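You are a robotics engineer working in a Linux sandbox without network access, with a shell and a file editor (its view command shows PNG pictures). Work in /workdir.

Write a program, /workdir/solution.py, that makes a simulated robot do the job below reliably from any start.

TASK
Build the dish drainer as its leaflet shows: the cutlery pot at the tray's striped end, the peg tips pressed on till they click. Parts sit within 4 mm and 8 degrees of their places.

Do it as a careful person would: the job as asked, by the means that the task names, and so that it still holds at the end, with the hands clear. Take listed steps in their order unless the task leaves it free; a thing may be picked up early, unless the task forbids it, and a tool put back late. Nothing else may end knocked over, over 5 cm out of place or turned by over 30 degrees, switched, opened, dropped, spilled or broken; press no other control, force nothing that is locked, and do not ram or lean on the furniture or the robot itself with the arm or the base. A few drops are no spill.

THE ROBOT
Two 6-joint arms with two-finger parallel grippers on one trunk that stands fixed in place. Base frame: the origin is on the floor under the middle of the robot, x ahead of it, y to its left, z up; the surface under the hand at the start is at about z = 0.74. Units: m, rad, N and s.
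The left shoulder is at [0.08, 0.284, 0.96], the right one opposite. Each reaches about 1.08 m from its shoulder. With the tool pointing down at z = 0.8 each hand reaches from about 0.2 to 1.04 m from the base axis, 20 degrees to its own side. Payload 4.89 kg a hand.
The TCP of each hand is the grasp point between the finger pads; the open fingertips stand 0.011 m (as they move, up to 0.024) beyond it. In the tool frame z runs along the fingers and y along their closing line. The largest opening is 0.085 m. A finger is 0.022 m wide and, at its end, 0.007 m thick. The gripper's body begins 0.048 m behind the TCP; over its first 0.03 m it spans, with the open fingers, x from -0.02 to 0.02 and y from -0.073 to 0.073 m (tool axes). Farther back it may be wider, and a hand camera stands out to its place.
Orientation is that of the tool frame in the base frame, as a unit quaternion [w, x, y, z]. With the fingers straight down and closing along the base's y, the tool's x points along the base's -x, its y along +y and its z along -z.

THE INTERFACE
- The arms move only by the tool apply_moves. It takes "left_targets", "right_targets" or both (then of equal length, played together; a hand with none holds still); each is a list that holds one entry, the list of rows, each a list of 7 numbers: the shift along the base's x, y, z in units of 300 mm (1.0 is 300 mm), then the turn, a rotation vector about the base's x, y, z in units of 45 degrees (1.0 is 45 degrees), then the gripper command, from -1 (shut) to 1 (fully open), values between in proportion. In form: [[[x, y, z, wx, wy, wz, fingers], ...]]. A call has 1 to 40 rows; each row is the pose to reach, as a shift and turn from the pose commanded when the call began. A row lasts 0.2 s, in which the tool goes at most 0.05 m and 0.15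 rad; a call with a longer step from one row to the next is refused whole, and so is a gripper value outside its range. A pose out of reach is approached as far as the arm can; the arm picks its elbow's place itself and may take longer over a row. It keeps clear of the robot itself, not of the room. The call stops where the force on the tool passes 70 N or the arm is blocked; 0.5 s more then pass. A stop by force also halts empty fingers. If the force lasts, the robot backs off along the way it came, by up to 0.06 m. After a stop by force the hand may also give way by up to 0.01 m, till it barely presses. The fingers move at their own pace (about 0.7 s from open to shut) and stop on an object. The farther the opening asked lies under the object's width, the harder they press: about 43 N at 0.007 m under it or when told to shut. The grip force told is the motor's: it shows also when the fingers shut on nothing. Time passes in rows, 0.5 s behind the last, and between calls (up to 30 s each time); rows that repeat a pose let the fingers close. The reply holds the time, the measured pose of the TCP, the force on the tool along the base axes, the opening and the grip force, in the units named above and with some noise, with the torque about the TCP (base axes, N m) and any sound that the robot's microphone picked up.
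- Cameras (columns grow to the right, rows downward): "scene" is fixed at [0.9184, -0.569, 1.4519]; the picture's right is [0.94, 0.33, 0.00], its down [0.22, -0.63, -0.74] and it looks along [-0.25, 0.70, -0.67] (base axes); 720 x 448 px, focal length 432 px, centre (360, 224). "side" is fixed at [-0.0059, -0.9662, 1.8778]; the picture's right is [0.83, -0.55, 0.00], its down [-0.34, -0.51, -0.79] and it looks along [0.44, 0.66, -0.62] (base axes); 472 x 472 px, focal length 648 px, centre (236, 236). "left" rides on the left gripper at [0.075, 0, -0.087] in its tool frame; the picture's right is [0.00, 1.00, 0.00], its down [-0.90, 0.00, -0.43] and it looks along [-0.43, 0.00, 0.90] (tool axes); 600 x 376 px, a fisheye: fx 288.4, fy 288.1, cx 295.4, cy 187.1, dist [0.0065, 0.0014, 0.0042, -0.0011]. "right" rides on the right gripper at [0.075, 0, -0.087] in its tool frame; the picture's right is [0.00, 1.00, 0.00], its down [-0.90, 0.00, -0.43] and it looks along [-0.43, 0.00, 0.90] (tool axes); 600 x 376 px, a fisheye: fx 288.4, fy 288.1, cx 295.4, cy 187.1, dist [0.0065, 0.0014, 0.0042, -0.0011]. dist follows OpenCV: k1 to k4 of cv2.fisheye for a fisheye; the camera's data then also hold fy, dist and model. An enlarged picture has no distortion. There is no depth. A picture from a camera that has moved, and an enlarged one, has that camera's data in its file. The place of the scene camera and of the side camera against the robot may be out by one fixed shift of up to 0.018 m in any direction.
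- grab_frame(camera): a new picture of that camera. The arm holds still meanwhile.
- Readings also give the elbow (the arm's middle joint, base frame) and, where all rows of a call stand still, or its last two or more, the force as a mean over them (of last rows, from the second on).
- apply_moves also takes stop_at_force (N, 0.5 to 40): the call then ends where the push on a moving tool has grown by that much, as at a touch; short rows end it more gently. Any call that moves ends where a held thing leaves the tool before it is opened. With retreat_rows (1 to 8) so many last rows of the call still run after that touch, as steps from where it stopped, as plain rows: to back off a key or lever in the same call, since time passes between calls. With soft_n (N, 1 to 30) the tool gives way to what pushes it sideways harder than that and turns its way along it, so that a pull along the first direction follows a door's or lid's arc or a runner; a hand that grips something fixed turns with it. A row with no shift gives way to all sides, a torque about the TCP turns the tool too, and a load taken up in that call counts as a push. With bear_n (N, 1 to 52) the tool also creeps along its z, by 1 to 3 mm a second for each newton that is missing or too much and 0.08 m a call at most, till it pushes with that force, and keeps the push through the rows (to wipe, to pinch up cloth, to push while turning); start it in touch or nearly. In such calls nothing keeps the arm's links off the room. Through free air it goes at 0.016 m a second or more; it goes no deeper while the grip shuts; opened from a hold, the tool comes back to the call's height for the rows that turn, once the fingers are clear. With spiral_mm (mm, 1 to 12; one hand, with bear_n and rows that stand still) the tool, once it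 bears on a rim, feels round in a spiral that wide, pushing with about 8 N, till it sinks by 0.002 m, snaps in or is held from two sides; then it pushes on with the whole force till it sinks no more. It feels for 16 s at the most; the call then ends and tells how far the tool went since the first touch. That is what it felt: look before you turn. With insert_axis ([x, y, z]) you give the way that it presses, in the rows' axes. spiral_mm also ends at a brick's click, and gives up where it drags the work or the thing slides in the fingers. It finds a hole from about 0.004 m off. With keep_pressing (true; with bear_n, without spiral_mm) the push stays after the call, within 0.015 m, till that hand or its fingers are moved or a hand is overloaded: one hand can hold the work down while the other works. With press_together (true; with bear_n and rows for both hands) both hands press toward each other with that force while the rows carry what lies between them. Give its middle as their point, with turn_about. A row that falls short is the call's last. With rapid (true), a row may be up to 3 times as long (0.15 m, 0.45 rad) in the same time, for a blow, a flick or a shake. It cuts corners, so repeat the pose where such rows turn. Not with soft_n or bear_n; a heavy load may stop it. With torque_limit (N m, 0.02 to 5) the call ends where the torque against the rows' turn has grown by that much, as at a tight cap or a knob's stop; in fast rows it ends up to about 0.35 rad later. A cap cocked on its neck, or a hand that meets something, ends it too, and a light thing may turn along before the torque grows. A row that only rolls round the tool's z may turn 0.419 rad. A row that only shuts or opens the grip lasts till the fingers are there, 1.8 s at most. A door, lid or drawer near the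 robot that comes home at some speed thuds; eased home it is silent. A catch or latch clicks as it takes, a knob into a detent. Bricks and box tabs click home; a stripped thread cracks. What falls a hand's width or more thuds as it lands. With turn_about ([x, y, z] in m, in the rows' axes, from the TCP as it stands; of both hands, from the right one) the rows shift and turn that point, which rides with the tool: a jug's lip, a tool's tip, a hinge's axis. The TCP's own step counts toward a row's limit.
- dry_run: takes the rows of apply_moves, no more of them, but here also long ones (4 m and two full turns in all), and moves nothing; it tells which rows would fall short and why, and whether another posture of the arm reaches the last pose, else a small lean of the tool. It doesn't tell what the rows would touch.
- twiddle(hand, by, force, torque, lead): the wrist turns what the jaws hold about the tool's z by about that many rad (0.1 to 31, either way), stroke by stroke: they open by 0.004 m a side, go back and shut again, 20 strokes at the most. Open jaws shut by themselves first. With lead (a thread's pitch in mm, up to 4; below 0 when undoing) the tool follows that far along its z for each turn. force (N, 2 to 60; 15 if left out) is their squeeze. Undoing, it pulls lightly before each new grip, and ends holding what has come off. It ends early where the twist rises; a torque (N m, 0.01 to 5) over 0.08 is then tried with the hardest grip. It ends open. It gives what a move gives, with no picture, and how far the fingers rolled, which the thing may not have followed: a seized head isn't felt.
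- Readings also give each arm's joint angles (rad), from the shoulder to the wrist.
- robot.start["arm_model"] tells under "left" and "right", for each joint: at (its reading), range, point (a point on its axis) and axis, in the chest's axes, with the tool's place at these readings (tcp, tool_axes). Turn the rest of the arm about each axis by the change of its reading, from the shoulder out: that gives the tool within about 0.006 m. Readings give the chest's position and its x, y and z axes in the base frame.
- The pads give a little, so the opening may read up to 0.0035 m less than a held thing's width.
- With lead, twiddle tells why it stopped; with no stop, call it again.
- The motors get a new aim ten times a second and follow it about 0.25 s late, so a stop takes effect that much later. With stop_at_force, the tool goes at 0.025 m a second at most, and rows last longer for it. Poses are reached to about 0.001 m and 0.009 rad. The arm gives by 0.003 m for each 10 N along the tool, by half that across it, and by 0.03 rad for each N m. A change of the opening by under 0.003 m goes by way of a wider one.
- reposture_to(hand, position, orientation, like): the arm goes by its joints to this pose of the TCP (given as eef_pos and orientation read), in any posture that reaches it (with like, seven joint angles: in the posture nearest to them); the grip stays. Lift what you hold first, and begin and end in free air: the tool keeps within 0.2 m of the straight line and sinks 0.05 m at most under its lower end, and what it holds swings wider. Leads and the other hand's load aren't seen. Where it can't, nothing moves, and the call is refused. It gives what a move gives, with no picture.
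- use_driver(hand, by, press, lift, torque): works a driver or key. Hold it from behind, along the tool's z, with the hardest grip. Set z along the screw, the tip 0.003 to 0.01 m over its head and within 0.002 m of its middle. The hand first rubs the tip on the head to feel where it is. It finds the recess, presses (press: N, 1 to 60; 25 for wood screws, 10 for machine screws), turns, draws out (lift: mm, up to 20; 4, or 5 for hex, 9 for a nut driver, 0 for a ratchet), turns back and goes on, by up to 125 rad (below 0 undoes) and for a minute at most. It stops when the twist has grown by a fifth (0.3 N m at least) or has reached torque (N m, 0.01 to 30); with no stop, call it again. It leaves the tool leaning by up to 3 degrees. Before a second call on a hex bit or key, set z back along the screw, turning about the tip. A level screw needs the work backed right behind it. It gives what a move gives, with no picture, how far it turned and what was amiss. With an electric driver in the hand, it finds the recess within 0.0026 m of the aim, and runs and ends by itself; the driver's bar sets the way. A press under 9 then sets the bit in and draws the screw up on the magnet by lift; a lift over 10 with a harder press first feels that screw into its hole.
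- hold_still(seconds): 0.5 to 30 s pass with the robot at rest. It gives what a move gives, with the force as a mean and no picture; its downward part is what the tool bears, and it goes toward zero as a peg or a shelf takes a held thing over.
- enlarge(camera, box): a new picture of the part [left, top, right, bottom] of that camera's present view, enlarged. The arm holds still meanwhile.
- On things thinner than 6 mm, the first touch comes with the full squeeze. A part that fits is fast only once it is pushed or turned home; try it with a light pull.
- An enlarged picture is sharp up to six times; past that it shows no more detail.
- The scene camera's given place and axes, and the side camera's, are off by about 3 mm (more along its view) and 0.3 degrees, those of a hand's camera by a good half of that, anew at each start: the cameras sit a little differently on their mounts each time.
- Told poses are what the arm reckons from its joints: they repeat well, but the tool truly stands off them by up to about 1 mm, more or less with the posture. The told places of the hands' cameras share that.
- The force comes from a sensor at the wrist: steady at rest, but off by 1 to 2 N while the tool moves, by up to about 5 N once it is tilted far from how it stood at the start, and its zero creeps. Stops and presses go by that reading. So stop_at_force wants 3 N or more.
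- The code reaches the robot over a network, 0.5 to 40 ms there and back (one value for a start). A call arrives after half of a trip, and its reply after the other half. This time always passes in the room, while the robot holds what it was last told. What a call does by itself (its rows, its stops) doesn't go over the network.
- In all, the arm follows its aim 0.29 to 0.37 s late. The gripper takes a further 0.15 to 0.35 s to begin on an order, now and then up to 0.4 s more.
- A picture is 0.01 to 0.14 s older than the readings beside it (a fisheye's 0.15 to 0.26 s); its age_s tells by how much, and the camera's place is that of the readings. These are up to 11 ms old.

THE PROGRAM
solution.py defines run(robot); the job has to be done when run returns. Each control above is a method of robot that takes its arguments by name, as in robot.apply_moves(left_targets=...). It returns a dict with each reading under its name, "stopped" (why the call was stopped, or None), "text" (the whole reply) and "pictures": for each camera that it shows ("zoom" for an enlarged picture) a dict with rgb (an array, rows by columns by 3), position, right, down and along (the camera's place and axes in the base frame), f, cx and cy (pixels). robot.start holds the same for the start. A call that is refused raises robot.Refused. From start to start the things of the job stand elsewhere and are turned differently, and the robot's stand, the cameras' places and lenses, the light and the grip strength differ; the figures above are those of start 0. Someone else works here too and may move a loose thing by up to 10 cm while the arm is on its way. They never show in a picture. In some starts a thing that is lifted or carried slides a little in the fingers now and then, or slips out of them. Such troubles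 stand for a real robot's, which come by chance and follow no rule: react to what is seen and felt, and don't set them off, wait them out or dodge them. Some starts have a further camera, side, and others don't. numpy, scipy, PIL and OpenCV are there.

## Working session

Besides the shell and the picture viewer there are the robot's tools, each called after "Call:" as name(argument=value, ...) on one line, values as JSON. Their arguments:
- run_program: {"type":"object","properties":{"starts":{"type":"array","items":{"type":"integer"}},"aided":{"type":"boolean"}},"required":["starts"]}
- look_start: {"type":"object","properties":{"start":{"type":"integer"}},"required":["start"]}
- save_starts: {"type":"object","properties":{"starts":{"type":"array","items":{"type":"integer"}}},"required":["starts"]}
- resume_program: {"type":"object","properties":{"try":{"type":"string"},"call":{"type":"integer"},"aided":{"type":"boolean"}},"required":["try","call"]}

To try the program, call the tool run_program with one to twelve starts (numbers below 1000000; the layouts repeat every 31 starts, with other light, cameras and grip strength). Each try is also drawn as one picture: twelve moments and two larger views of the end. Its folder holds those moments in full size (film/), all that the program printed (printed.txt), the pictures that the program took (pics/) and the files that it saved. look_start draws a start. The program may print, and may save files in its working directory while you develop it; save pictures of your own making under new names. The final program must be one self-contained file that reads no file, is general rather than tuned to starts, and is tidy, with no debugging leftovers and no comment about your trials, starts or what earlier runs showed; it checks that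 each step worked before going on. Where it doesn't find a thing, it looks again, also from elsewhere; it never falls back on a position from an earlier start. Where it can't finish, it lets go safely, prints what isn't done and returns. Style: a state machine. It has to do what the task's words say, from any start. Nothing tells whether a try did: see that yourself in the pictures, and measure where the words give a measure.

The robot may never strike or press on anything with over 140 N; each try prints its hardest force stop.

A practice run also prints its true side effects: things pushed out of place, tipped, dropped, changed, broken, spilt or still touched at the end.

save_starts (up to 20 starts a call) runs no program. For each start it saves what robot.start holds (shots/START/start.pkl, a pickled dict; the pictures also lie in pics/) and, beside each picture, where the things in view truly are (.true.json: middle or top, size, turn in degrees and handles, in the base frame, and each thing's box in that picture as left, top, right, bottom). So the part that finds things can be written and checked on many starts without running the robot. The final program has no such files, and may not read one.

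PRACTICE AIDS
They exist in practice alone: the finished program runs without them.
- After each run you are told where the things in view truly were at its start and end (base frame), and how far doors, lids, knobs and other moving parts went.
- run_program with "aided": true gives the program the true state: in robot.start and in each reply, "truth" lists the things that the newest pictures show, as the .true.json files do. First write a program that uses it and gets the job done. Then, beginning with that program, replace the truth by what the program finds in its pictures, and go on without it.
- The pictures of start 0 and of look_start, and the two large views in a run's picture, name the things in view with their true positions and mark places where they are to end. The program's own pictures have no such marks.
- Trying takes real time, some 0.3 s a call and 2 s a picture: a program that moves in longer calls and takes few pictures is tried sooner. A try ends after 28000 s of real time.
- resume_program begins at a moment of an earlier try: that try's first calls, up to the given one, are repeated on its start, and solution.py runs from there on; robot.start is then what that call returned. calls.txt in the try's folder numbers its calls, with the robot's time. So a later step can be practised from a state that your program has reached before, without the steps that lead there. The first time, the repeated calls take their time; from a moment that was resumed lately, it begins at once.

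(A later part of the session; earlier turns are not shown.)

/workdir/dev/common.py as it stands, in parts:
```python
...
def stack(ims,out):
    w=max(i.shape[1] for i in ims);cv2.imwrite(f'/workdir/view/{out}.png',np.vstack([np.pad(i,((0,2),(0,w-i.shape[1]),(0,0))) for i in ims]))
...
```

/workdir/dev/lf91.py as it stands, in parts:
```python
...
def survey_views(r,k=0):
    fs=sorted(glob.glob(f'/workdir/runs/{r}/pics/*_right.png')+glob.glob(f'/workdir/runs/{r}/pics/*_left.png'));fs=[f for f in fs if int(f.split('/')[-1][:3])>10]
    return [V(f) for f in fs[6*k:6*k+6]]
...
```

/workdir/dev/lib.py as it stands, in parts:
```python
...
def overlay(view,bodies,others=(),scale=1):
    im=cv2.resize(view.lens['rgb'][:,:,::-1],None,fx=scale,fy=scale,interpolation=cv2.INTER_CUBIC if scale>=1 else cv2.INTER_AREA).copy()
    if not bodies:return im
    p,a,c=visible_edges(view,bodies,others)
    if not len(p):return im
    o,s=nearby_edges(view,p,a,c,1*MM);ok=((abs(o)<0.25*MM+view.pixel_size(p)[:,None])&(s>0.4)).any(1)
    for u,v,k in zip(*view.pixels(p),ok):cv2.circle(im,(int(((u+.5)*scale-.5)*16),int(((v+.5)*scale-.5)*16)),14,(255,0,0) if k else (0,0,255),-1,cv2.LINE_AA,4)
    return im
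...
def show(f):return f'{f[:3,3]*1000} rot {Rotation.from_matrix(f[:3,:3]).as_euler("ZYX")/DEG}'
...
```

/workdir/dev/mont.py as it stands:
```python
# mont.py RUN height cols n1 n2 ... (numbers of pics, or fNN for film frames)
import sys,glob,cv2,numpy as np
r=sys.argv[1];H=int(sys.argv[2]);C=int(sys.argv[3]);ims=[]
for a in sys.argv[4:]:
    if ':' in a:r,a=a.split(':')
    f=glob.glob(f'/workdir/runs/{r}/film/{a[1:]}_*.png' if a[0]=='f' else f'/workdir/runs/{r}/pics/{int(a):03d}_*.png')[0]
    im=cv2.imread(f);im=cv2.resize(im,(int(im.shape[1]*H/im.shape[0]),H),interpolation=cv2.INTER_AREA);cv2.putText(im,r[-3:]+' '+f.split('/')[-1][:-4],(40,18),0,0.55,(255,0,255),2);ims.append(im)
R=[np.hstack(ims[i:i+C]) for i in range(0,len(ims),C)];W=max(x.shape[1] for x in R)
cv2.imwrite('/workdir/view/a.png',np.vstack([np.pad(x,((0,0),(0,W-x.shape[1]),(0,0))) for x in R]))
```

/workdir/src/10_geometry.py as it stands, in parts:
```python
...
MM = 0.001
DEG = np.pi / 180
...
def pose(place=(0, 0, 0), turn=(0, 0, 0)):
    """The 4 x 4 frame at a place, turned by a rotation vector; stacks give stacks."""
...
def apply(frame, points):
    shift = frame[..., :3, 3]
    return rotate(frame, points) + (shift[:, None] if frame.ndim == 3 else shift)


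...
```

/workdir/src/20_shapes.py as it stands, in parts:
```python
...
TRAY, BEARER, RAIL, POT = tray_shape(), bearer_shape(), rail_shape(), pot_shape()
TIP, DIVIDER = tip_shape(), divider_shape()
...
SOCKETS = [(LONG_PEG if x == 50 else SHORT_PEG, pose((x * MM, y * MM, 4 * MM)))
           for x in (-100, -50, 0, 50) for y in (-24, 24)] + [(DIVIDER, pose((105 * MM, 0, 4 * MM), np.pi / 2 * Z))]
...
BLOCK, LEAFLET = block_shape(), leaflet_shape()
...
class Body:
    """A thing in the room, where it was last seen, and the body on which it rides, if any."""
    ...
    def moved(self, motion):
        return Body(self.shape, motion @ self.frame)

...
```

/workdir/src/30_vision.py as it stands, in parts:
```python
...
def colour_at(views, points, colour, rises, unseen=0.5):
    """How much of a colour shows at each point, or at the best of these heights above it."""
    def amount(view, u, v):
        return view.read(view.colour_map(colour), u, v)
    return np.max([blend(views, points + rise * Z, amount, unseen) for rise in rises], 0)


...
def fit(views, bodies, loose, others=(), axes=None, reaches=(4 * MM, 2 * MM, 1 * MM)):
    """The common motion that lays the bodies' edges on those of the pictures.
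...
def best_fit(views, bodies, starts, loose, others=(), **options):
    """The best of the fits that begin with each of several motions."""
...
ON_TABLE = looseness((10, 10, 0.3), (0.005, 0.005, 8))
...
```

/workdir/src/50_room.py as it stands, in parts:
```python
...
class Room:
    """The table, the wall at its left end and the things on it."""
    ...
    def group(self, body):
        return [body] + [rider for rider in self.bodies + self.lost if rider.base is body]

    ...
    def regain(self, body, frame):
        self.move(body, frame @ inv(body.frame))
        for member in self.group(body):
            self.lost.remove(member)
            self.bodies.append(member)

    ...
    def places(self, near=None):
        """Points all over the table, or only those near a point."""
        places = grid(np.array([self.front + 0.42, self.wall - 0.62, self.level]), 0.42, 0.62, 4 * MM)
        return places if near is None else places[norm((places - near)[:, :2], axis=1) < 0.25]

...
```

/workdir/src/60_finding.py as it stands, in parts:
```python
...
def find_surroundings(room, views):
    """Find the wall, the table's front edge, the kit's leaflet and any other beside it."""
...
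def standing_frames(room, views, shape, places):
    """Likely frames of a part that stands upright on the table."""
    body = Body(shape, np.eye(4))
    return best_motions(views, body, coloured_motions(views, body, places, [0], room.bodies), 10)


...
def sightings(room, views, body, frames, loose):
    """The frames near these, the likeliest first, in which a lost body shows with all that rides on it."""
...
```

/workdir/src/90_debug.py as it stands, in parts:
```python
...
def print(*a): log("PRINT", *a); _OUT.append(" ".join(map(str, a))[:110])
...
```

```bash
cd /workdir; for s in 112 116 123; do ls runs/022_start$s/pics | grep png | sed 's/.png//' | head -62| tr '\n' ' '; echo; echo; done; cat dev/lf91.py dev/s96.py dev/lib.py; cat dev/drops.py
```

```text
000_left 000_right 000_scene 000_side 001_left 002_right 006_zoom 008_zoom 011_zoom 015_zoom 017_zoom 020_zoom 022_right 025_right 027_right 031_left 034_left 036_left 040_right 043_right 045_right 049_left 052_left 054_left 057_left 058_zoom 066_left 067_zoom 070_left 071_zoom 078_zoom 079_left 080_zoom 090_left 091_zoom 094_left 095_zoom 104_zoom 105_left 106_zoom 115_left 116_zoom 118_left 119_zoom 126_zoom 127_left 128_zoom 137_left 138_zoom 141_left 142_zoom 150_zoom 155_left 156_zoom 158_left 159_zoom 167_zoom 168_left 169_zoom 178_left 179_zoom 185_right 

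000_left 000_right 000_scene 000_side 001_left 002_right 006_zoom 008_zoom 011_zoom 015_zoom 017_zoom 020_zoom 022_right 025_right 027_right 031_left 034_left 036_left 039_left 040_zoom 049_left 050_zoom 053_left 054_zoom 062_zoom 063_left 064_zoom 074_left 075_zoom 081_left 083_left 086_left 088_left 090_left 093_zoom 095_zoom 097_zoom 100_left 101_zoom 102_left 103_zoom 105_left 106_zoom 115_zoom 116_left 117_zoom 126_left 127_zoom 130_left 131_zoom 139_zoom 140_left 141_zoom 150_left 151_zoom 155_left 156_zoom 164_zoom 165_left 166_zoom 174_left 175_zoom 

000_left 000_right 000_scene 000_side 001_left 002_right 006_zoom 008_zoom 010_zoom 014_zoom 016_zoom 019_zoom 021_right 024_right 026_right 030_left 033_left 035_left 039_right 042_right 044_right 048_left 051_left 053_left 057_right 060_right 062_right 066_left 069_left 071_left 074_left 075_zoom 083_left 084_zoom 086_left 087_zoom 093_left 096_left 098_left 100_left 103_left 106_zoom 108_zoom 110_zoom 112_left 113_zoom 120_zoom 121_left 122_zoom 131_left 132_zoom 135_left 136_zoom 144_zoom 145_left 146_zoom 154_left 155_zoom 158_left 159_zoom 165_zoom 166_left 

from lib import *
def V(f):
    j=json.load(open(f[:-3]+'json'));j['rgb']=cv2.imread(f)[:,:,::-1].copy();F=camera_frame(j)
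    mount=axes_pose((0.075,0,-0.087),Y,unit(np.array([-0.9,0,-0.433])),unit(np.array([-0.433,0,0.9])));tool=F@inv(mount)
    return View(j,F,[apply(tool,box_points(b,12*MM)) for b in hand_shape(0.085).boxes[:FINGER_BOXES]])
def survey_views(r,k=0):
    fs=sorted(glob.glob(f'/workdir/runs/{r}/pics/*_right.png')+glob.glob(f'/workdir/runs/{r}/pics/*_left.png'));fs=[f for f in fs if int(f.split('/')[-1][:3])>10]
    return [V(f) for f in fs[6*k:6*k+6]]
if __name__=='__main__':
    vs=survey_views(sys.argv[1]);R=Room();print(find_surroundings(R,vs),R.wall,R.front,[show(b.frame) for b in R.bodies])
    ims=[overlay(vs[i],R.bodies,(),1) for i in(2,4,5)]
    fl=[cv2.resize(cv2.imread(glob.glob(f'/workdir/runs/{sys.argv[1]}/film/{n}_*')[0]),(600,376),interpolation=cv2.INTER_AREA) for n in('00','05','06')]
    stack([row(ims),row(fl)],'a')
from lf91 import *
ims=[]
for k in range(3):
    vs=survey_views('020_start96',k);R=Room();find_surroundings(R,vs);tr,bl=Body(TRAY,np.eye(4)),Body(BLOCK,np.eye(4))
    R.lost=[tr,bl,*(Body(s,f,bl) for s,f in SOCKETS),*(Body(s,np.eye(4)) for s in(POT,RAIL,RAIL,BEARER,BEARER,TIP,TIP))]
    for b in [b for b in R.lost if not b.base]:
        fr=standing_frames(R,vs,b.shape,R.places());s=sightings(R,vs,b,fr,ON_TABLE)
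        if s:R.regain(b,s[0])
        if b.shape is RAIL:print(k,len(fr),s and show(s[0]))
    for p in((848,259,1),(856,331,-2)):
        b=Body(RAIL,pose((p[0]*MM,p[1]*MM,0.74),p[2]*DEG*Z));m=apply(b.frame,RAIL.coloured);print('  ',p,'share %.2f'%fit(vs,[b],ON_TABLE,reaches=(6*MM,3*MM,2*MM)).share,*['%s %.2f'%(c,colour_at(vs,m,c,[0]).mean()) for c in('light','dark','wood')],colour_at(vs,m,'light',[0])[::3])
    ims.append(overlay(vs[5],R.all(RAIL),(),0.7))
stack([row(ims)],'b')
import glob,sys
sys.path.insert(0,'/workdir/dev')
from common import load,truth,stack,row,ortho,ticks,plane
import pickle,json
for _f in sorted(glob.glob('/workdir/src/[0-8]*.py')):exec(compile(open(_f).read(),_f,'exec'))
np.set_printoptions(precision=2,suppress=True,linewidth=170)
def overlay(view,bodies,others=(),scale=1):
    im=cv2.resize(view.lens['rgb'][:,:,::-1],None,fx=scale,fy=scale,interpolation=cv2.INTER_CUBIC if scale>=1 else cv2.INTER_AREA).copy()
    if not bodies:return im
    p,a,c=visible_edges(view,bodies,others)
    if not len(p):return im
    o,s=nearby_edges(view,p,a,c,1*MM);ok=((abs(o)<0.25*MM+view.pixel_size(p)[:,None])&(s>0.4)).any(1)
    for u,v,k in zip(*view.pixels(p),ok):cv2.circle(im,(int(((u+.5)*scale-.5)*16),int(((v+.5)*scale-.5)*16)),14,(255,0,0) if k else (0,0,255),-1,cv2.LINE_AA,4)
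    return im
def resid(view,body,others=(),reach=1.5*MM):
    p,a,c=visible_edges(view,[body],others);o,s=nearby_edges(view,p,a,c,reach)
    b=(s*np.exp(-0.5*(o/(reach*.6))**2)).argmax(1);r=np.arange(len(p))
    return apply(inv(body.frame),p),rotate(inv(body.frame),c),o[r,b],s[r,b]
def true_bodies(things):
    out=[]
    for t in things:
        f=pose((*t['centre'][:2],t['foot_top_z'][0]),t['yaw']*DEG*Z);n=t['name']
        S={'enamel drainer tray':TRAY,'notched bearer':BEARER,'drilled rail':RAIL,'cutlery pot':POT,'peg tip':TIP,'short peg':SHORT_PEG,'long peg':LONG_PEG,'pot divider':DIVIDER}.get(n)
        if S is None:continue
        if S is BEARER:f=f@pose(turn=np.pi/2*Z)
        if S is POT:f=f@pose((0.0165,0,0))
        if S is DIVIDER:out.append(Body(BLOCK,pose((t['centre'][0]-0.105,t['centre'][1],0.74))))
        out.append(Body(S,f))
    return out
def show(f):return f'{f[:3,3]*1000} rot {Rotation.from_matrix(f[:3,:3]).as_euler("ZYX")/DEG}'
SH={s.name:s for s in(TRAY,BEARER,RAIL,POT,TIP,DIVIDER,SHORT_PEG,LONG_PEG,BLOCK,LEAFLET)}
def rundir(r):return glob.glob(f'/workdir/runs/{r}')[0] if 'start' in r else sorted(glob.glob(f'/workdir/runs/*_start{r}'))[-1]
def vload(r,n):
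    p,f,c=pickle.load(open(f'{rundir(r)}/v{n:03d}.pkl','rb'));p['rgb']=cv2.imdecode(p['rgb'],1);return View(p,f,c)
def unpack(l):return [Body(SH[n],f) for n,f in l]
def tracks(r):return pickle.load(open(rundir(r)+'/tracks.pkl','rb'))
def face(v,frame,o,ex,ey,hx,hy,res):
    xs=np.arange(-hx,hx+res/2,res);ys=np.arange(hy,-hy-res/2,-res);A,B=np.meshgrid(xs,ys)
    P=apply(frame,((np.array(o)+A.reshape(-1,1)*ex+B.reshape(-1,1)*ey)*MM));u,w=v.pixels(P)
    return ticks(cv2.remap(v.lens['rgb'],np.float32(u).reshape(A.shape),np.float32(w).reshape(A.shape),cv2.INTER_CUBIC)[:,:,::-1].copy(),hx*MM,hy*MM,res*MM,0.002,5)
def tracked(r,i):
    t=tracks(r)[i];return vload(r,t[0][-1]),unpack(t[1])[0].moved(t[5][0])
# offline: planning coverage for parts that have fallen.  drops.py SEAT_INDEX N [seed]
import sys,time;sys.path.insert(0,'/workdir/dev')
from lib import *
from sim import Fake,W
def setup(s,k):
    st=pickle.load(open(f'shots/{s}/start.pkl','rb'));j=Job(Fake(st));R=j.room;B=true_bodies(truth(s));R.lost=[]
    blk=[b for b in B if b.shape is BLOCK][0]
    for b in B:
        if b.shape is TRAY:j.tray.frame=b.frame;b=j.tray
        if b.shape in(SHORT_PEG,LONG_PEG,DIVIDER):b.base=blk
        R.bodies.append(b)
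    tip=R.all(TIP)[0];R.bodies.append(Body(TIP,shifted(tip.frame,(-0.05,-0.05,0))))
    R.wall,R.front,L=W[s]
    if s in(1,13):R.front={1:0.22,13:0.3}[s]
    if s in(1,6,20,23,28):L=pose((R.front+0.62,0.1,0.74))
    if s==8:R.front=0.33
    R.bodies.append(Body(LEAFLET,L))
    for h in(j.left,j.right):h.tool=downward(PARKING*(1,h.side,1))
    for i,seat in enumerate(j.seats[:k+1]):
        if i in(0,4):
            sh=R.tray_shift(R.group(j.tray),[(j.hands_for(e.shape)[0],e.frame[:3,3]) for e in j.empty_seats])
            if sh is not None:R.move(j.tray,pose(sh))
        p=min((p for p in R.all(seat.shape) if p.base is not j.tray),key=lambda p:norm(p.centre[:2]-(0.3,0)))
        if i<k:p.frame=seat.frame;p.base=j.tray;seat.part=p
    j.seat=seat;j.part=p;seat.tries=5
    return j
def drop(j,rng):
    R=j.room;p=j.part;R.bodies.remove(p);a=p.centre;b=j.seat.frame[:3,3]
    while 1:
        at=a+rng.random()**1.5*(b-a)+rng.normal(size=3)*0.035;at[2]=R.level;ri=rng.integers(int(p.shape.slender),len(p.shape.rests))
        body=Body(p.shape,p.shape.set_down(p.shape.rests[ri]));m=settled(R.relief(),body,pose(at,rng.random()*2*np.pi*Z)[None])[0];n=body.moved(m)
        if n.skin[:,2].min()<R.level+0.05 and n.skin[:,1].max()<R.wall and not R.taken(n) and (m[2,2]>0.999 or p.shape not in(TIP,POT)):break
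    p.frame=n.frame;p.base=None;R.bodies.append(p)
    return 'rest%d z%.0f tilt%.0f%s'%(ri,(n.skin[:,2].min()-R.level)/MM,angle(m[:3,2],Z)/DEG,' intray' if (abs(apply(inv(j.tray.frame),n.centre)[:2])<(.15,.095)).all() else '')
def play(j):
    R=j.room;o=[];part=j.part;seat=j.seat
    for it in range(6):
        try:r=j.choose()
        except Setback as e:r=None
        if r!=j.approach or j.part is not part:return False,o+['NOPLAN']
        p=j.plan;o.append('%s:%s c%.0f'%(j.errand.__name__[:5],p.hand.name[0],p.cost))
        if j.errand==j.carry:return True,o
        part.frame=part.shape.fallen(p.goal);R.lower_to_table(part)
    return False,o+['LOOP']
if __name__=='__main__':
  for k in eval(sys.argv[1]):
    good=0;N=int(sys.argv[2]);t0=time.time()
    for n in range(N):
        rng=np.random.default_rng(1000*k+n);s=int(rng.integers(31));j=setup(s,k);d=drop(j,rng);ok,o=play(j);good+=ok
        if not ok or len(sys.argv)>3:print(' ',k,n,'L%d'%s,d,*o,flush=True)
    print(j.part.shape.name,good,'/',N,'%.0fs'%(time.time()-t0),flush=True)
```

```bash
cd /workdir; cat src/30_vision.py
```

```text
# -------------------------------------------------------------------------------------- vision

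Fit = namedtuple("Fit", "motion share seen")


def camera_frame(picture):
    axes = Rotation.from_matrix(np.column_stack([picture[k] for k in ("right", "down", "along")]))
    return pose(picture["position"], axes.as_rotvec())


def project(lens, points):
    """The pixel (column, row) of each point, which is given in the camera's axes."""
    x, y, z = np.moveaxis(points.astype(np.float32), -1, 0)
    if lens.get("model") == "fisheye":
        off_axis = np.hypot(x, y) + 1e-9
        t = np.arctan2(off_axis, z)
        k, tt = [float(v) for v in lens["dist"]], t * t
        scale = t * (1 + tt * (k[0] + tt * (k[1] + tt * (k[2] + tt * k[3])))) / off_axis
    else:
        scale = 1 / np.maximum(z, 1e-3)
    return (lens["cx"] - 0.5 + lens["f"] * scale * x, lens["cy"] - 0.5 + lens.get("fy", lens["f"]) * scale * y)


class View:
    """A picture with its camera's frame, and the part of it that the fingers leave free."""

    def __init__(self, picture, frame, covers=()):
        self.lens, self.frame, self.eye = picture, frame, frame[:3, 3]
        self.rgb = picture["rgb"].astype(np.float32)
        self.contrast = self.rgb @ np.float32([[0.33, 1, 0.5], [0.34, -1, 0.5], [0.33, 0, -1]])
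        blind = np.zeros(self.rgb.shape[:2], np.uint8)
        for cover in covers:
            outline = np.clip(np.column_stack(self.pixels(cover)), -9000, 9000).astype(np.int32)
            cv2.fillConvexPoly(blind, cv2.convexHull(outline), 1)
        if picture.get("model") == "fisheye":
            blind[cv2.blur(self.rgb, (3, 3)).max(2) < 8] = 1
        blind[[0, -1]] = blind[:, [0, -1]] = 1
        self.free = cv2.dilate(blind, np.ones((7, 7), np.uint8)) == 0
        self.maps, self.depth, self.familiar = {}, np.full((1, 1), 9.0), np.full((1, 1), False)

    def pixels(self, points):
        return project(self.lens, (points - self.eye) @ self.frame[:3, :3])

    def pixel_size(self, points):
        return norm(points - self.eye, axis=-1) / self.lens["f"]

    def cells(self, image, u, v):
        """Where these pixels lie in a map of this picture, of whatever size."""
        (rows, columns), (height, width) = image.shape[:2], self.free.shape
        return (np.clip((v + 0.5) * (rows / height), 0, rows - 1).astype(np.int32),
                np.clip((u + 0.5) * (columns / width), 0, columns - 1).astype(np.int32))

    def read(self, image, u, v):
        return image[self.cells(image, u, v)]

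    def depth_of(self, bodies):
        """How far the sight reaches at each pixel before one of the bodies ends it."""
        depth = np.full(np.array(self.free.shape) // 3, 9, np.float32)
        for points in (apply(body.frame, body.shape.fine_skin) for body in bodies):
            np.minimum.at(depth, self.cells(depth, *self.pixels(points)), norm(points - self.eye, axis=1))
        return cv2.morphologyEx(depth, cv2.MORPH_OPEN, np.ones((3, 3), np.uint8))

    def expect(self, bodies, colour):
        """Note what the known bodies hide, and where they are of a colour themselves."""
        alike = [body for body in bodies
                 if body.shape.colour in (colour, None) or (body.shape is TRAY and colour == "white")]
        self.depth = self.depth_of(bodies) + 10 * MM
        self.familiar = cv2.dilate(np.uint8(self.depth_of(alike) < np.minimum(self.depth, 8)), None) > 0

    def colour_map(self, colour):
        """How much each pixel is of this colour, with the table taken for grey. Glare turns wood yellow."""
        if colour not in self.maps:
            r, g, b = np.moveaxis(np.log(cv2.GaussianBlur(self.rgb, (0, 0), 0.8) + 8), 2, 0)
            red, yellow = r - g, g - b
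            grey = (np.hypot(red, yellow) < 0.2) & (g > 4.4)
            if grey.mean() > 0.03:
                red, yellow, g = red - np.median(red[grey]), yellow - np.median(yellow[grey]), g - np.median(g[grey])
            hue, chroma = np.arctan2(yellow, red) / DEG, np.hypot(red, yellow)
            glare = ramp(self.rgb[..., 0], 235, 250)
            wood = ramp(chroma, 0.1, 0.2) * ramp(hue, 5, 15) * ramp(hue - 15 * glare, 92, 80)
            pale = np.maximum(ramp(g, 0, 0.2), 0.85 * ramp(red + yellow, 0.035, 0.075) * ramp(g, -0.35, -0.2))
            self.maps.update(wood=wood, light=wood * ramp(hue, 45, 54), dark=wood * ramp(hue, 56, 48),
                             teal=ramp(-red, 0.1, 0.22), white=pale * ramp(chroma, 0.25, 0.15))
        return self.maps[colour]

    def edge_map(self, shrink):
        """Edges of the shrunken picture as complex numbers: strength, and twice the direction."""
        if shrink not in self.maps:
            small = cv2.resize(self.contrast, None, fx=1 / shrink, fy=1 / shrink, interpolation=cv2.INTER_AREA)
            down, right = np.gradient(cv2.GaussianBlur(small, (0, 0), 0.7), axis=(0, 1))
            parts = np.dstack([(down ** 2 - right ** 2).sum(2), (-2 * down * right).sum(2)])
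            parts = cv2.GaussianBlur(parts / ((down ** 2 + right ** 2).sum(2)[..., None] + 36), (0, 0), 1.0)
            self.maps[shrink] = parts[..., 0] + 1j * parts[..., 1]
        return self.maps[shrink]


def blend(views, points, value, unseen):
    """A value at each point, as the mean over the views that show it; near views count most."""
    total, weights = unseen * 1e-3, 1e-3
    for view in views:
        u, v = view.pixels(points)
        squared = ((points - view.eye) ** 2).sum(-1)
        weight = (view.read(view.free, u, v) & (squared < view.read(view.depth, u, v) ** 2)) / squared ** 3
        total, weights = total + weight * value(view, u, v), weights + weight
    return total / weights


def colour_at(views, points, colour, rises, unseen=0.5):
    """How much of a colour shows at each point, or at the best of these heights above it."""
    def amount(view, u, v):
        return view.read(view.colour_map(colour), u, v)
    return np.max([blend(views, points + rise * Z, amount, unseen) for rise in rises], 0)


def news_at(views, points, colour):
    """How much of a colour shows at each point that no known body accounts for."""
    def amount(view, u, v):
        return view.read(view.colour_map(colour), u, v) * ~view.read(view.familiar, u, v)
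    return blend(views, points, amount, 0)


def outline(body, eye):
    """The edge points that a body shows to the eye: places, directions along and across them."""
    edges = body.shape.edges
    points = apply(body.frame, edges[:, :3])
    along, face_a, face_b = (rotate(body.frame, edges[:, i:i + 3]) for i in (3, 6, 9))
    radius, crease = edges[:, 12], edges[:, 13] > 0
    to_eye = unit(eye - points)
    across = unit(np.cross(along, to_eye))
    bulge = across * radius[:, None]
    points = points + bulge
    sees_a, sees_b = dot(face_a, to_eye) > 0.04, dot(face_b, to_eye) > 0.04
    on_arc = np.minimum(dot(bulge, face_a), dot(bulge, face_b)) >= -0.05 * abs(radius)
    shown = np.where(radius != 0, on_arc, np.where(crease, sees_a | sees_b, sees_a ^ sees_b))
    shown &= abs(dot(along, to_eye)) < 0.985
    if not body.shape.round:
        shown &= ~body.hides(points, eye, -0.6 * MM)
    return points[shown], along[shown], across[shown]


def visible_edges(view, bodies, others=()):
    """The outlines of the bodies, as far as they are in the picture and nothing hides them."""
    outlines = [outline(body, view.eye) for body in bodies]
    owner = np.concatenate([np.full(len(points), i) for i, (points, _, _) in enumerate(outlines)])
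    points, along, across = (np.concatenate(column) for column in zip(*outlines))
    shown = view.read(view.free, *view.pixels(points))
    for i, body in enumerate([*bodies, *(other for other in others if other not in bodies)]):
        exposed = shown & (owner != i)
        shown[exposed] = ~body.hides(points[exposed], view.eye, 0.5 * MM)
    return points[shown], along[shown], across[shown]


def nearby_edges(view, points, along, across, reach):
    """Offsets across each model edge at which the picture has an edge, and the edges' strengths."""
    step = np.maximum(0.6 * view.pixel_size(points), reach / 14)
    ticks = np.arange(-18, 19)
    line = points[:, None] + (ticks * step[:, None])[..., None] * across[:, None]
    profile = 0
    for side in (-2, -1, 0, 1, 2):
        u, v = view.pixels(line + (side * step)[:, None, None] * along[:, None])
        profile = profile + cv2.remap(view.contrast, np.float32(u), np.float32(v), cv2.INTER_LINEAR) / 5
    slope = norm(np.gradient(cv2.GaussianBlur(profile, (7, 1), 1.0), axis=1), axis=2)
    before, here, after = slope[:, :-2], slope[:, 1:-1], slope[:, 2:]
    peak = (here > before) & (here >= after) & view.read(view.free, u, v)[:, 1:-1]
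    fraction = np.clip(0.5 * (before - after) / np.minimum(before + after - 2 * here, -1e-6), -0.5, 0.5)
    faint = np.maximum(2.0, 0.2 * here.max(1, keepdims=True))
    return (ticks[1:-1] + fraction) * step[:, None], peak * here ** 2 / (here ** 2 + faint ** 2)


def fit(views, bodies, loose, others=(), axes=None, reaches=(4 * MM, 2 * MM, 1 * MM)):
    """The common motion that lays the bodies' edges on those of the pictures.

    loose tells how far they may be off: three shifts along and three turns about the axes of a
    frame. The result also has the share of the edge points that found an edge, and their number.
    """
    axes = pose(bodies[0].centre) if axes is None else axes
    stiffness, moved, motion = np.diag(1 / np.square(loose)), np.zeros(6), np.eye(4)
    for reach in reaches:
        about, found = apply(motion, axes[:3, 3]), []
        for view in views:
            points, along, across = visible_edges(view, [body.moved(motion) for body in bodies],
                                                  [other for other in others if other not in bodies])
            if len(points):
                lever = np.hstack([across @ axes[:3, :3], np.cross(points - about, across) @ axes[:3, :3]])
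                found.append((lever, view.pixel_size(points), *nearby_edges(view, points, along, across, reach)))
        if not found:
            return Fit(motion, 0.0, 0)
        lever, pixel, offsets, strengths = (np.concatenate(column) for column in zip(*found))
        rows, step = np.arange(len(lever)), np.zeros(6)
        for narrowing in (0.7, 0.55, 0.4, 0.3, 0.25, 0.2):
            width = np.maximum(narrowing * reach, 0.8 * pixel)
            appeal = strengths * np.exp(-0.5 * ((offsets - (lever @ step)[:, None]) / width[:, None]) ** 2)
            best = appeal.argmax(1)
            weighted = lever.T * appeal[rows, best] / (0.3 * MM + pixel) ** 2
            step = np.linalg.solve(weighted @ lever + stiffness, weighted @ offsets[rows, best] - stiffness @ moved)
        motion = shifted(turned(motion, rotate(axes, step[3:]), about), rotate(axes, step[:3]))
        moved += step
    near = abs(offsets[rows, best] - lever @ step) < 0.25 * MM + pixel
    return Fit(motion, np.average(near & (strengths[rows, best] > 0.4), weights=pixel ** -3), len(rows))


def best_fit(views, bodies, starts, loose, others=(), **options):
    """The best of the fits that begin with each of several motions."""
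    others = [other for other in others if other not in bodies]
    best = Fit(np.eye(4), 0.0, 0)
    for start in starts:
        found = fit(views, [body.moved(start) for body in bodies], loose, others, **options)
        if found.share > best.share and found.seen > 20:
            best = found._replace(motion=found.motion @ start)
    return best


def looseness(shifts, turns):
    return np.r_[np.multiply(shifts, MM), np.multiply(turns, DEG)]


ON_TABLE = looseness((10, 10, 0.3), (0.005, 0.005, 8))
TUMBLED = looseness((5, 5, 2), (2.5, 2.5, 8))
IN_SEAT = looseness((1, 1, 0.2), (0.01, 0.01, 1))
IN_HOLE = looseness((0.2, 0.2, 0.2), (1, 1, 0.01))
IN_SOCKET = looseness((0.5, 0.5, 0.2), (2.5, 2.5, 0.01))
IN_HAND = looseness((4, 0.2, 4), (0.2, 4, 0.2))
SWUNG = looseness((4, 1, 4), (3, 4, 0.5))
BETWEEN_VIEWS = looseness((0.5, 0.5, 0.5), (0.01, 0.01, 0.01))


def edge_scores(views, body, motions, tolerance):
    """For each motion of a body, how well its outline falls on edges of the pictures."""
    points, along, _ = outline(body, body.centre + 9 * (rotate(body.frame, Y) if body.shape is DIVIDER else Z))
    some = np.linspace(0, len(points) - 1, 64).astype(int)
    places = apply(motions, body.centre[None])
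    shrink = {view: max(1, int(tolerance / view.pixel_size(places).min())) for view in views}
    scores = []
    for chunk in np.array_split(motions, len(motions) // 2000 + 1):
        def agreement(view, u, v):
            u2, v2 = view.pixels(apply(chunk, points[some] + along[some] * MM))
            way = (u2 - u) + 1j * (v2 - v) + 1e-9
            return (view.read(view.edge_map(shrink[view]), u, v) * way.conj() / way).real
        scores.append(blend(views, apply(chunk, points[some]), agreement, 0.15).mean(1))
    return np.concatenate(scores)


def coloured_motions(views, body, places, rises, others):
    """The motions, each to one of the places, after which a body lies where its colour shows."""
    marks, colour = apply(body.frame, body.shape.coloured), body.shape.colour
    pivot = marks[0] * (1, 1, 0)
    places = places[colour_at(views, places + marks[0] - pivot, colour, rises, 0) > 0.45]
    for other in others:
        places = places[other.distance(places + marks[0] - pivot + rises[-1] * Z) > 0]
    radius = norm((body.skin - pivot)[:, :2], axis=1).max()
    count = 1 if body.shape.round and abs(body.frame[2, 2]) > 0.9 else int(radius / MM)
    turns = pose(turn=np.outer(np.arange(count) * 2 * np.pi / count, Z)) @ pose(-pivot)
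    at, turn = np.indices((len(places), count), np.int32).reshape(2, -1)
    missing = np.zeros(len(at))
    for i, mark in enumerate(apply(turns, marks).swapaxes(0, 1)):
        missing += 1 - colour_at(views, places[at] + mark[turn], colour, rises)
        kept = missing < 0.4 + 0.25 * (i + 1)
        at, turn, missing = at[kept], turn[kept], missing[kept]
    best = np.argsort(missing)[:12000 * len(rises)]
    return pose(places[at[best]]) @ turns[turn[best]] if len(best) else np.zeros((0, 4, 4))
```

```bash
cd /workdir/dev; python mont.py 022_start112 300 3 27 34 36 022_start116:74 75 93 022_start123:21 24 26 42 44 60
```

```text
(no output)
```

View /workdir/view/a.png

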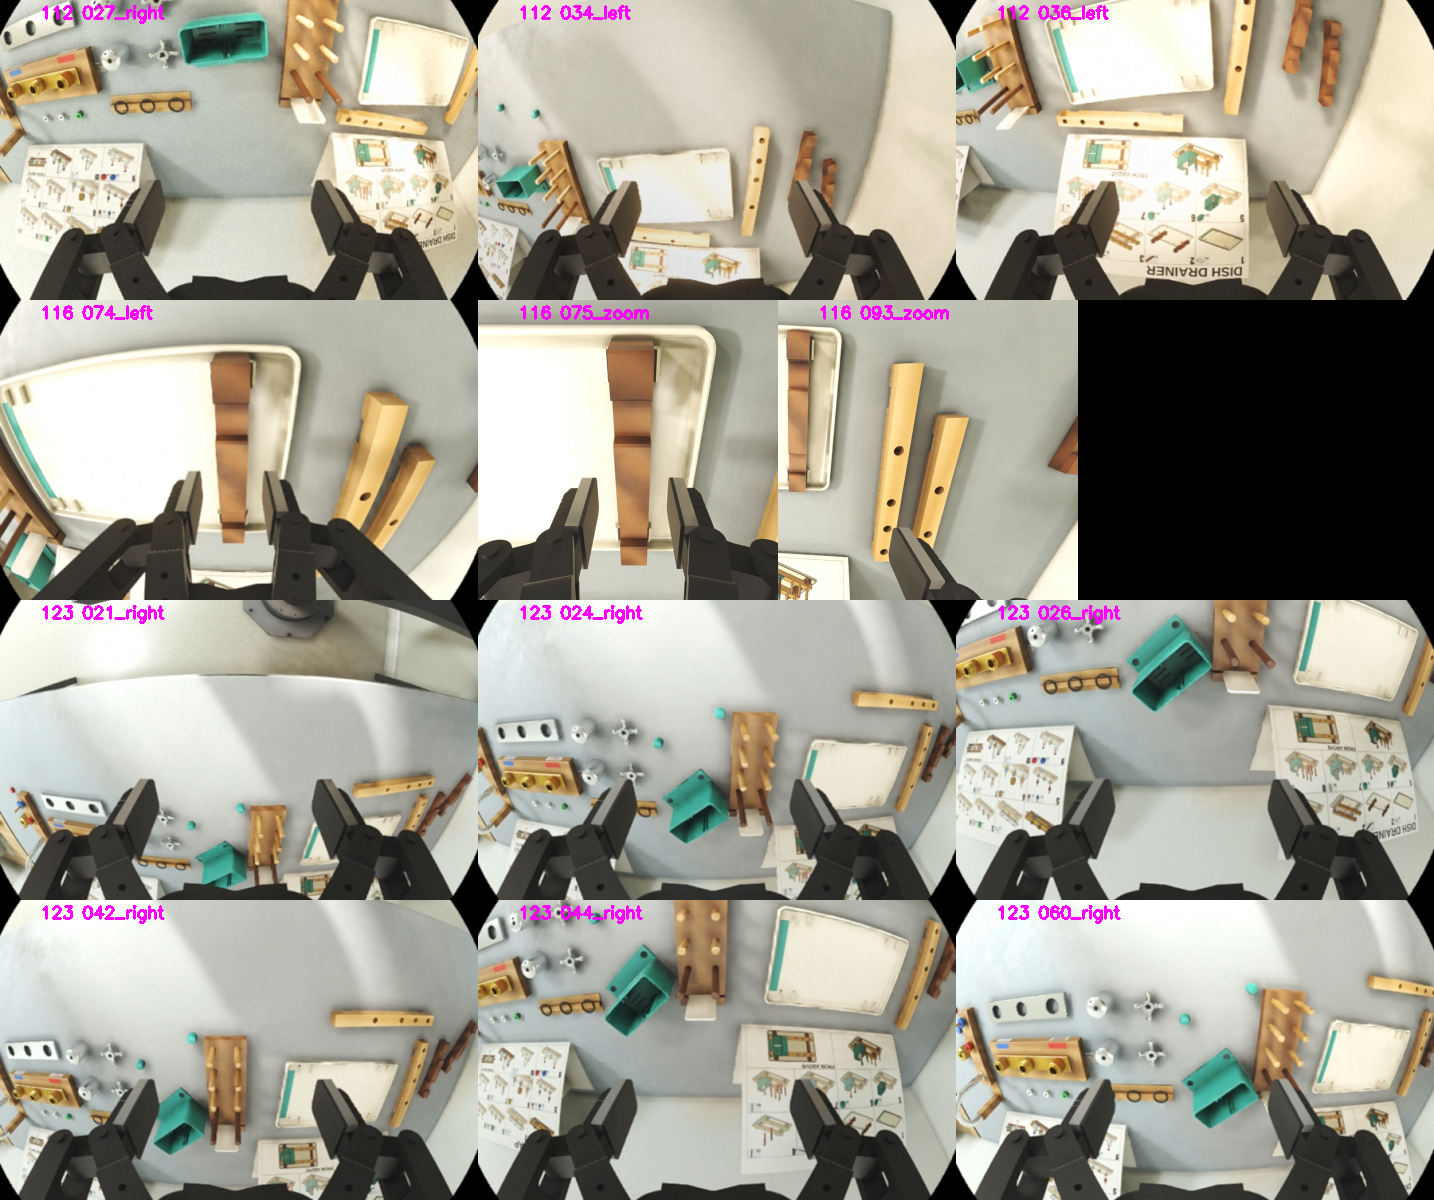

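```bash
cd /workdir/dev; export OMP_NUM_THREADS=1; nproc; sed -n '/^def block_shape/,/^def hand_shape/p' ../src/20_shapes.py; cat > s123.py <<'E'
from lf91 import *
def fresh(vs):
    R=Room();find_surroundings(R,vs);tr,bl=Body(TRAY,np.eye(4)),Body(BLOCK,np.eye(4))
    R.lost=[tr,bl,*(Body(s,f,bl) for s,f in SOCKETS),*(Body(s,np.eye(4)) for s in(POT,RAIL,RAIL,BEARER,BEARER,TIP,TIP))];return R
if __name__=='__main__':
  ims=[]
  for r,k,S,p in(('022_start123',0,BLOCK,(752,-182,0)),('022_start123',1,BLOCK,(752,-182,0)),('022_start123',2,BLOCK,(752,-182,0)),('022_start112',0,RAIL,(958,102,85)),('022_start112',0,BLOCK,(802,-132,0)),('022_start116',0,RAIL,(750,342,-178))):
    vs=survey_views(r,k);R=fresh(vs)
    for b in [b for b in R.lost if not b.base]:
        fr=standing_frames(R,vs,b.shape,R.places());s=sightings(R,vs,b,fr,ON_TABLE)
        if b.shape is S:
            print(r,k,S.name,len(fr),s and show(s[0]))
            for f in fr[:4]:
                F=best_fit(vs,R.group(b),[f@inv(b.frame)],ON_TABLE,R.bodies,reaches=(6*MM,3*MM,2*MM));print('     ',show(f),'%.2f'%F.share,show(F.motion@b.frame))
            T=pose((p[0]*MM,p[1]*MM,0.74),p[2]*DEG*Z);m=apply(T,S.coloured);G=[g.moved(T@inv(b.frame)) for g in R.group(b)]
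            print('   true share %.2f'%fit(vs,G,ON_TABLE,R.bodies,reaches=(6*MM,3*MM,2*MM)).share,colour_at(vs,m,S.colour,[0]))
        if s:R.regain(b,s[0])
    ims.append(overlay(vs[1 if S is BLOCK else 5],G,(),1))
  stack([row(ims[:2]),row(ims[2:4]),row(ims[4:])],'b')
E
python s123.py
```

```text
1
def block_shape():
    """The block in which the pegs and the divider come."""
    s = Shape("peg block", "wood")
    s.prism([(-120, 0), (125, 0), (125, 22), (-120, 22)], -42, 42, 8)
    for xs in ((-120, 102.5), (107.5, 125)):
        s.box(xs, (-42, 42), (0, 22))
    s.paint([0, -112, 80, -60], [0, -29, 29], [18])
    return s


def leaflet_shape():
    """The leaflet's loose stand: a board that leans back from its lower edge, over a foot."""
    s = Shape("leaflet")
    corners = [(0, -210, 0), (0, 210, 0), (145, 210, 266), (145, -210, 266)]
    for i, corner in enumerate(corners):
        s.line(corners[i - 1], corner, -X, Z, 10)
    for step in range(19):
        s.box((7.63 * step + 2, 7.63 * step + 10), (-210, 210), (14 * step, 14 * step + 11))
    s.box((2, 170), (-210, 210), (0, 3))
    return s


BLOCK, LEAFLET = block_shape(), leaflet_shape()


def fingertip(opening):
    """How far the fingertips stand beyond the TCP."""
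    return np.sqrt(0.0571 ** 2 - (opening / 2 - 0.0056) ** 2) - 0.0336


def pads_shape(opening):
    s = Shape("finger pads")
    gap, tip = opening / 2 / MM, fingertip(opening) / MM
    half = [(11, tip - 37.4), (11, tip - 3.9), (9.67, tip - 1.33), (7.1, tip)]
    for side in (-1, 1):
        s.prism(half + [(-x, z) for x, z in half[::-1]], *sorted((side * gap, side * (gap + 6.6))), 1.5)
        s.line((11, side * (gap + 1.57), tip - 37), (11, side * (gap + 1.57), tip - 4), X, X, 1.5)
        s.box((-11, 11), (side * gap, side * (gap + 6.6)), (tip - 37.4, tip - 2))
    return s


FINGER_BOXES = 12


@lru_cache(None)
def hand_shape(opening):
022_start123 0 peg block 10 []
      [ 738. -180.  740.] rot [0. 0. 0.] 0.56 [ 744.5  -181.8   738.77] rot [-0.2  0.   0. ]
      [ 734. -180.  740.] rot [-178.63    0.      0.  ] 0.30 [ 737.05 -180.81  739.61] rot [-179.21    0.     -0.  ]
      [ 746. -180.  740.] rot [178.63   0.     0.  ] 0.49 [ 747.11 -180.68  739.65] rot [-179.99    0.     -0.  ]
      [ 742. -184.  740.] rot [-175.88    0.      0.  ] 0.47 [ 746.7  -182.17  740.02] rot [-177.83    0.     -0.  ]
   true share 0.79 [1.   1.   1.   1.   1.   1.   1.   1.   1.   0.99 0.97 1.  ]
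022_start123 1 peg block 10 [ 747.42 -180.71  740.69] rot [0.11 0.   0.  ]
      [ 742. -180.  740.] rot [0. 0. 0.] 0.74 [ 747.42 -180.71  740.69] rot [0.11 0.   0.  ]
      [ 746. -180.  740.] rot [-178.63    0.      0.  ] 0.48 [ 747.9  -180.63  740.17] rot [-179.97   -0.     -0.  ]
      [ 734. -180.  740.] rot [178.63   0.     0.  ] 0.40 [ 736.56 -180.39  739.94] rot [-179.98    0.      0.  ]
      [ 794. -180.  740.] rot [0. 0. 0.] 0.52 [ 797.57 -180.51  740.29] rot [0.27 0.   0.  ]
   true share 0.55 [1.   1.   1.   0.98 0.98 1.   1.   1.   1.   1.   1.   1.  ]
022_start123 2 peg block 10 [ 747.63 -180.17  740.29] rot [ 0.24  0.   -0.  ]
      [ 744. -182.  740.] rot [0. 0. 0.] 0.77 [ 747.63 -180.16  740.29] rot [ 0.23  0.   -0.  ]
      [ 748. -182.  740.] rot [-178.63    0.      0.  ] 0.51 [ 747.91 -179.96  739.55] rot [-179.61    0.     -0.  ]
      [ 736. -182.  740.] rot [-175.88    0.      0.  ] 0.30 [ 737.53 -184.21  739.86] rot [-175.65    0.     -0.  ]
      [ 744. -178.  740.] rot [5.5 0.  0. ] 0.77 [ 747.63 -180.17  740.29] rot [ 0.24  0.   -0.  ]
   true share 0.77 [1.   1.   1.   1.   1.   1.   1.   0.31 1.   1.   1.   1.  ]
022_start112 0 rail 10 [798.36 345.51 739.35] rot [-2.71 -0.   -0.  ]
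      [796. 344. 740.] rot [-2.57  0.    0.  ] 0.86 [798.38 345.5  739.35] rot [-2.71 -0.   -0.  ]
      [792. 348. 740.] rot [174.86   0.     0.  ] 0.59 [798.88 345.45 739.75] rot [177.29   0.     0.  ]
      [ 876. -572.  740.] rot [69.43  0.    0.  ] 0.42 [ 877.91 -571.71  740.04] rot [68.43  0.   -0.  ]
      [808. 348. 740.] rot [174.86   0.     0.  ] 0.67 [813.36 344.73 739.61] rot [177.31   0.     0.  ]
   true share 0.89 [0.21 0.34 0.21 1.   1.   1.   0.08 0.14 0.08 0.73 0.77 0.73 0.1  0.21 0.1  0.42 0.53 0.33 0.13 0.23 0.11]
022_start112 0 rail 10 []
      [ 876. -572.  740.] rot [69.43  0.    0.  ] 0.42 [ 877.91 -571.71  740.04] rot [68.43  0.   -0.  ]
      [ 900. -500.  740.] rot [-100.29    0.      0.  ] 0.44 [ 899.24 -500.64  740.08] rot [-101.17   -0.     -0.  ]
      [ 884. -560.  740.] rot [-105.43    0.      0.  ] 0.44 [ 883.68 -559.07  739.94] rot [-106.41    0.      0.  ]
      [ 900. -508.  740.] rot [-105.43    0.      0.  ] 0.38 [ 900.39 -504.12  740.  ] rot [-103.5   -0.    -0. ]
   true share 0.89 [0.21 0.34 0.21 1.   1.   1.   0.08 0.14 0.08 0.73 0.77 0.73 0.1  0.21 0.1  0.42 0.53 0.33 0.13 0.23 0.11]
022_start112 0 peg block 10 []
      [ 792. -132.  740.] rot [0. 0. 0.] 0.41 [ 792.62 -135.77  740.17] rot [0.44 0.   0.  ]
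      [ 796. -132.  740.] rot [-178.63    0.      0.  ] 0.57 [ 803.19 -131.05  738.96] rot [-179.68   -0.      0.  ]
      [ 784. -132.  740.] rot [178.63   0.     0.  ] 0.35 [ 786.64 -128.83  738.96] rot [179.14  -0.     0.  ]
      [ 780. -132.  740.] rot [-175.88    0.      0.  ] 0.30 [ 782.74 -129.91  740.08] rot [-175.06    0.      0.  ]
   true share 0.86 [1.   1.   1.   0.94 0.94 1.   1.   1.   1.   1.   1.   1.  ]
022_start116 0 rail 10 [625.89 273.94 742.17] rot [-178.13   -0.     -0.  ]
      [626. 274. 740.] rot [-177.43    0.      0.  ] 0.95 [625.89 273.94 742.17] rot [-178.13   -0.     -0.  ]
      [750. 338. 740.] rot [-177.43    0.      0.  ] 0.89 [749.42 339.95 742.08] rot [-178.32    0.     -0.  ]
      [626. 274. 740.] rot [2.57 0.   0.  ] 0.63 [626.09 273.99 741.87] rot [ 1.9 -0.   0. ]
      [750. 338. 740.] rot [2.57 0.   0.  ] 0.58 [749.58 340.02 741.46] rot [ 1.67 -0.    0.  ]
   true share 0.89 [1. 1. 1. 1. 1. 1. 1. 1. 1. 1. 1. 1. 1. 1. 1. 1. 1. 1. 1. 1. 1.]
022_start116 0 rail 10 [749.49 339.93 741.95] rot [-178.29    0.     -0.  ]
      [750. 338. 740.] rot [-177.43    0.      0.  ] 0.90 [749.49 339.93 741.95] rot [-178.28    0.     -0.  ]
      [750. 338. 740.] rot [2.57 0.   0.  ] 0.59 [749.78 339.95 741.09] rot [ 1.74 -0.    0.  ]
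      [750. 342. 740.] rot [177.43   0.     0.  ] 0.90 [749.49 339.93 741.95] rot [-178.29    0.     -0.  ]
      [738. 338. 740.] rot [180.   0.   0.] 0.55 [738.44 339.69 740.9 ] rot [-178.37   -0.     -0.  ]
   true share 0.90 [1. 1. 1. 1. 1. 1. 1. 1. 1. 1. 1. 1. 1. 1. 1. 1. 1. 1. 1. 1. 1.]
```

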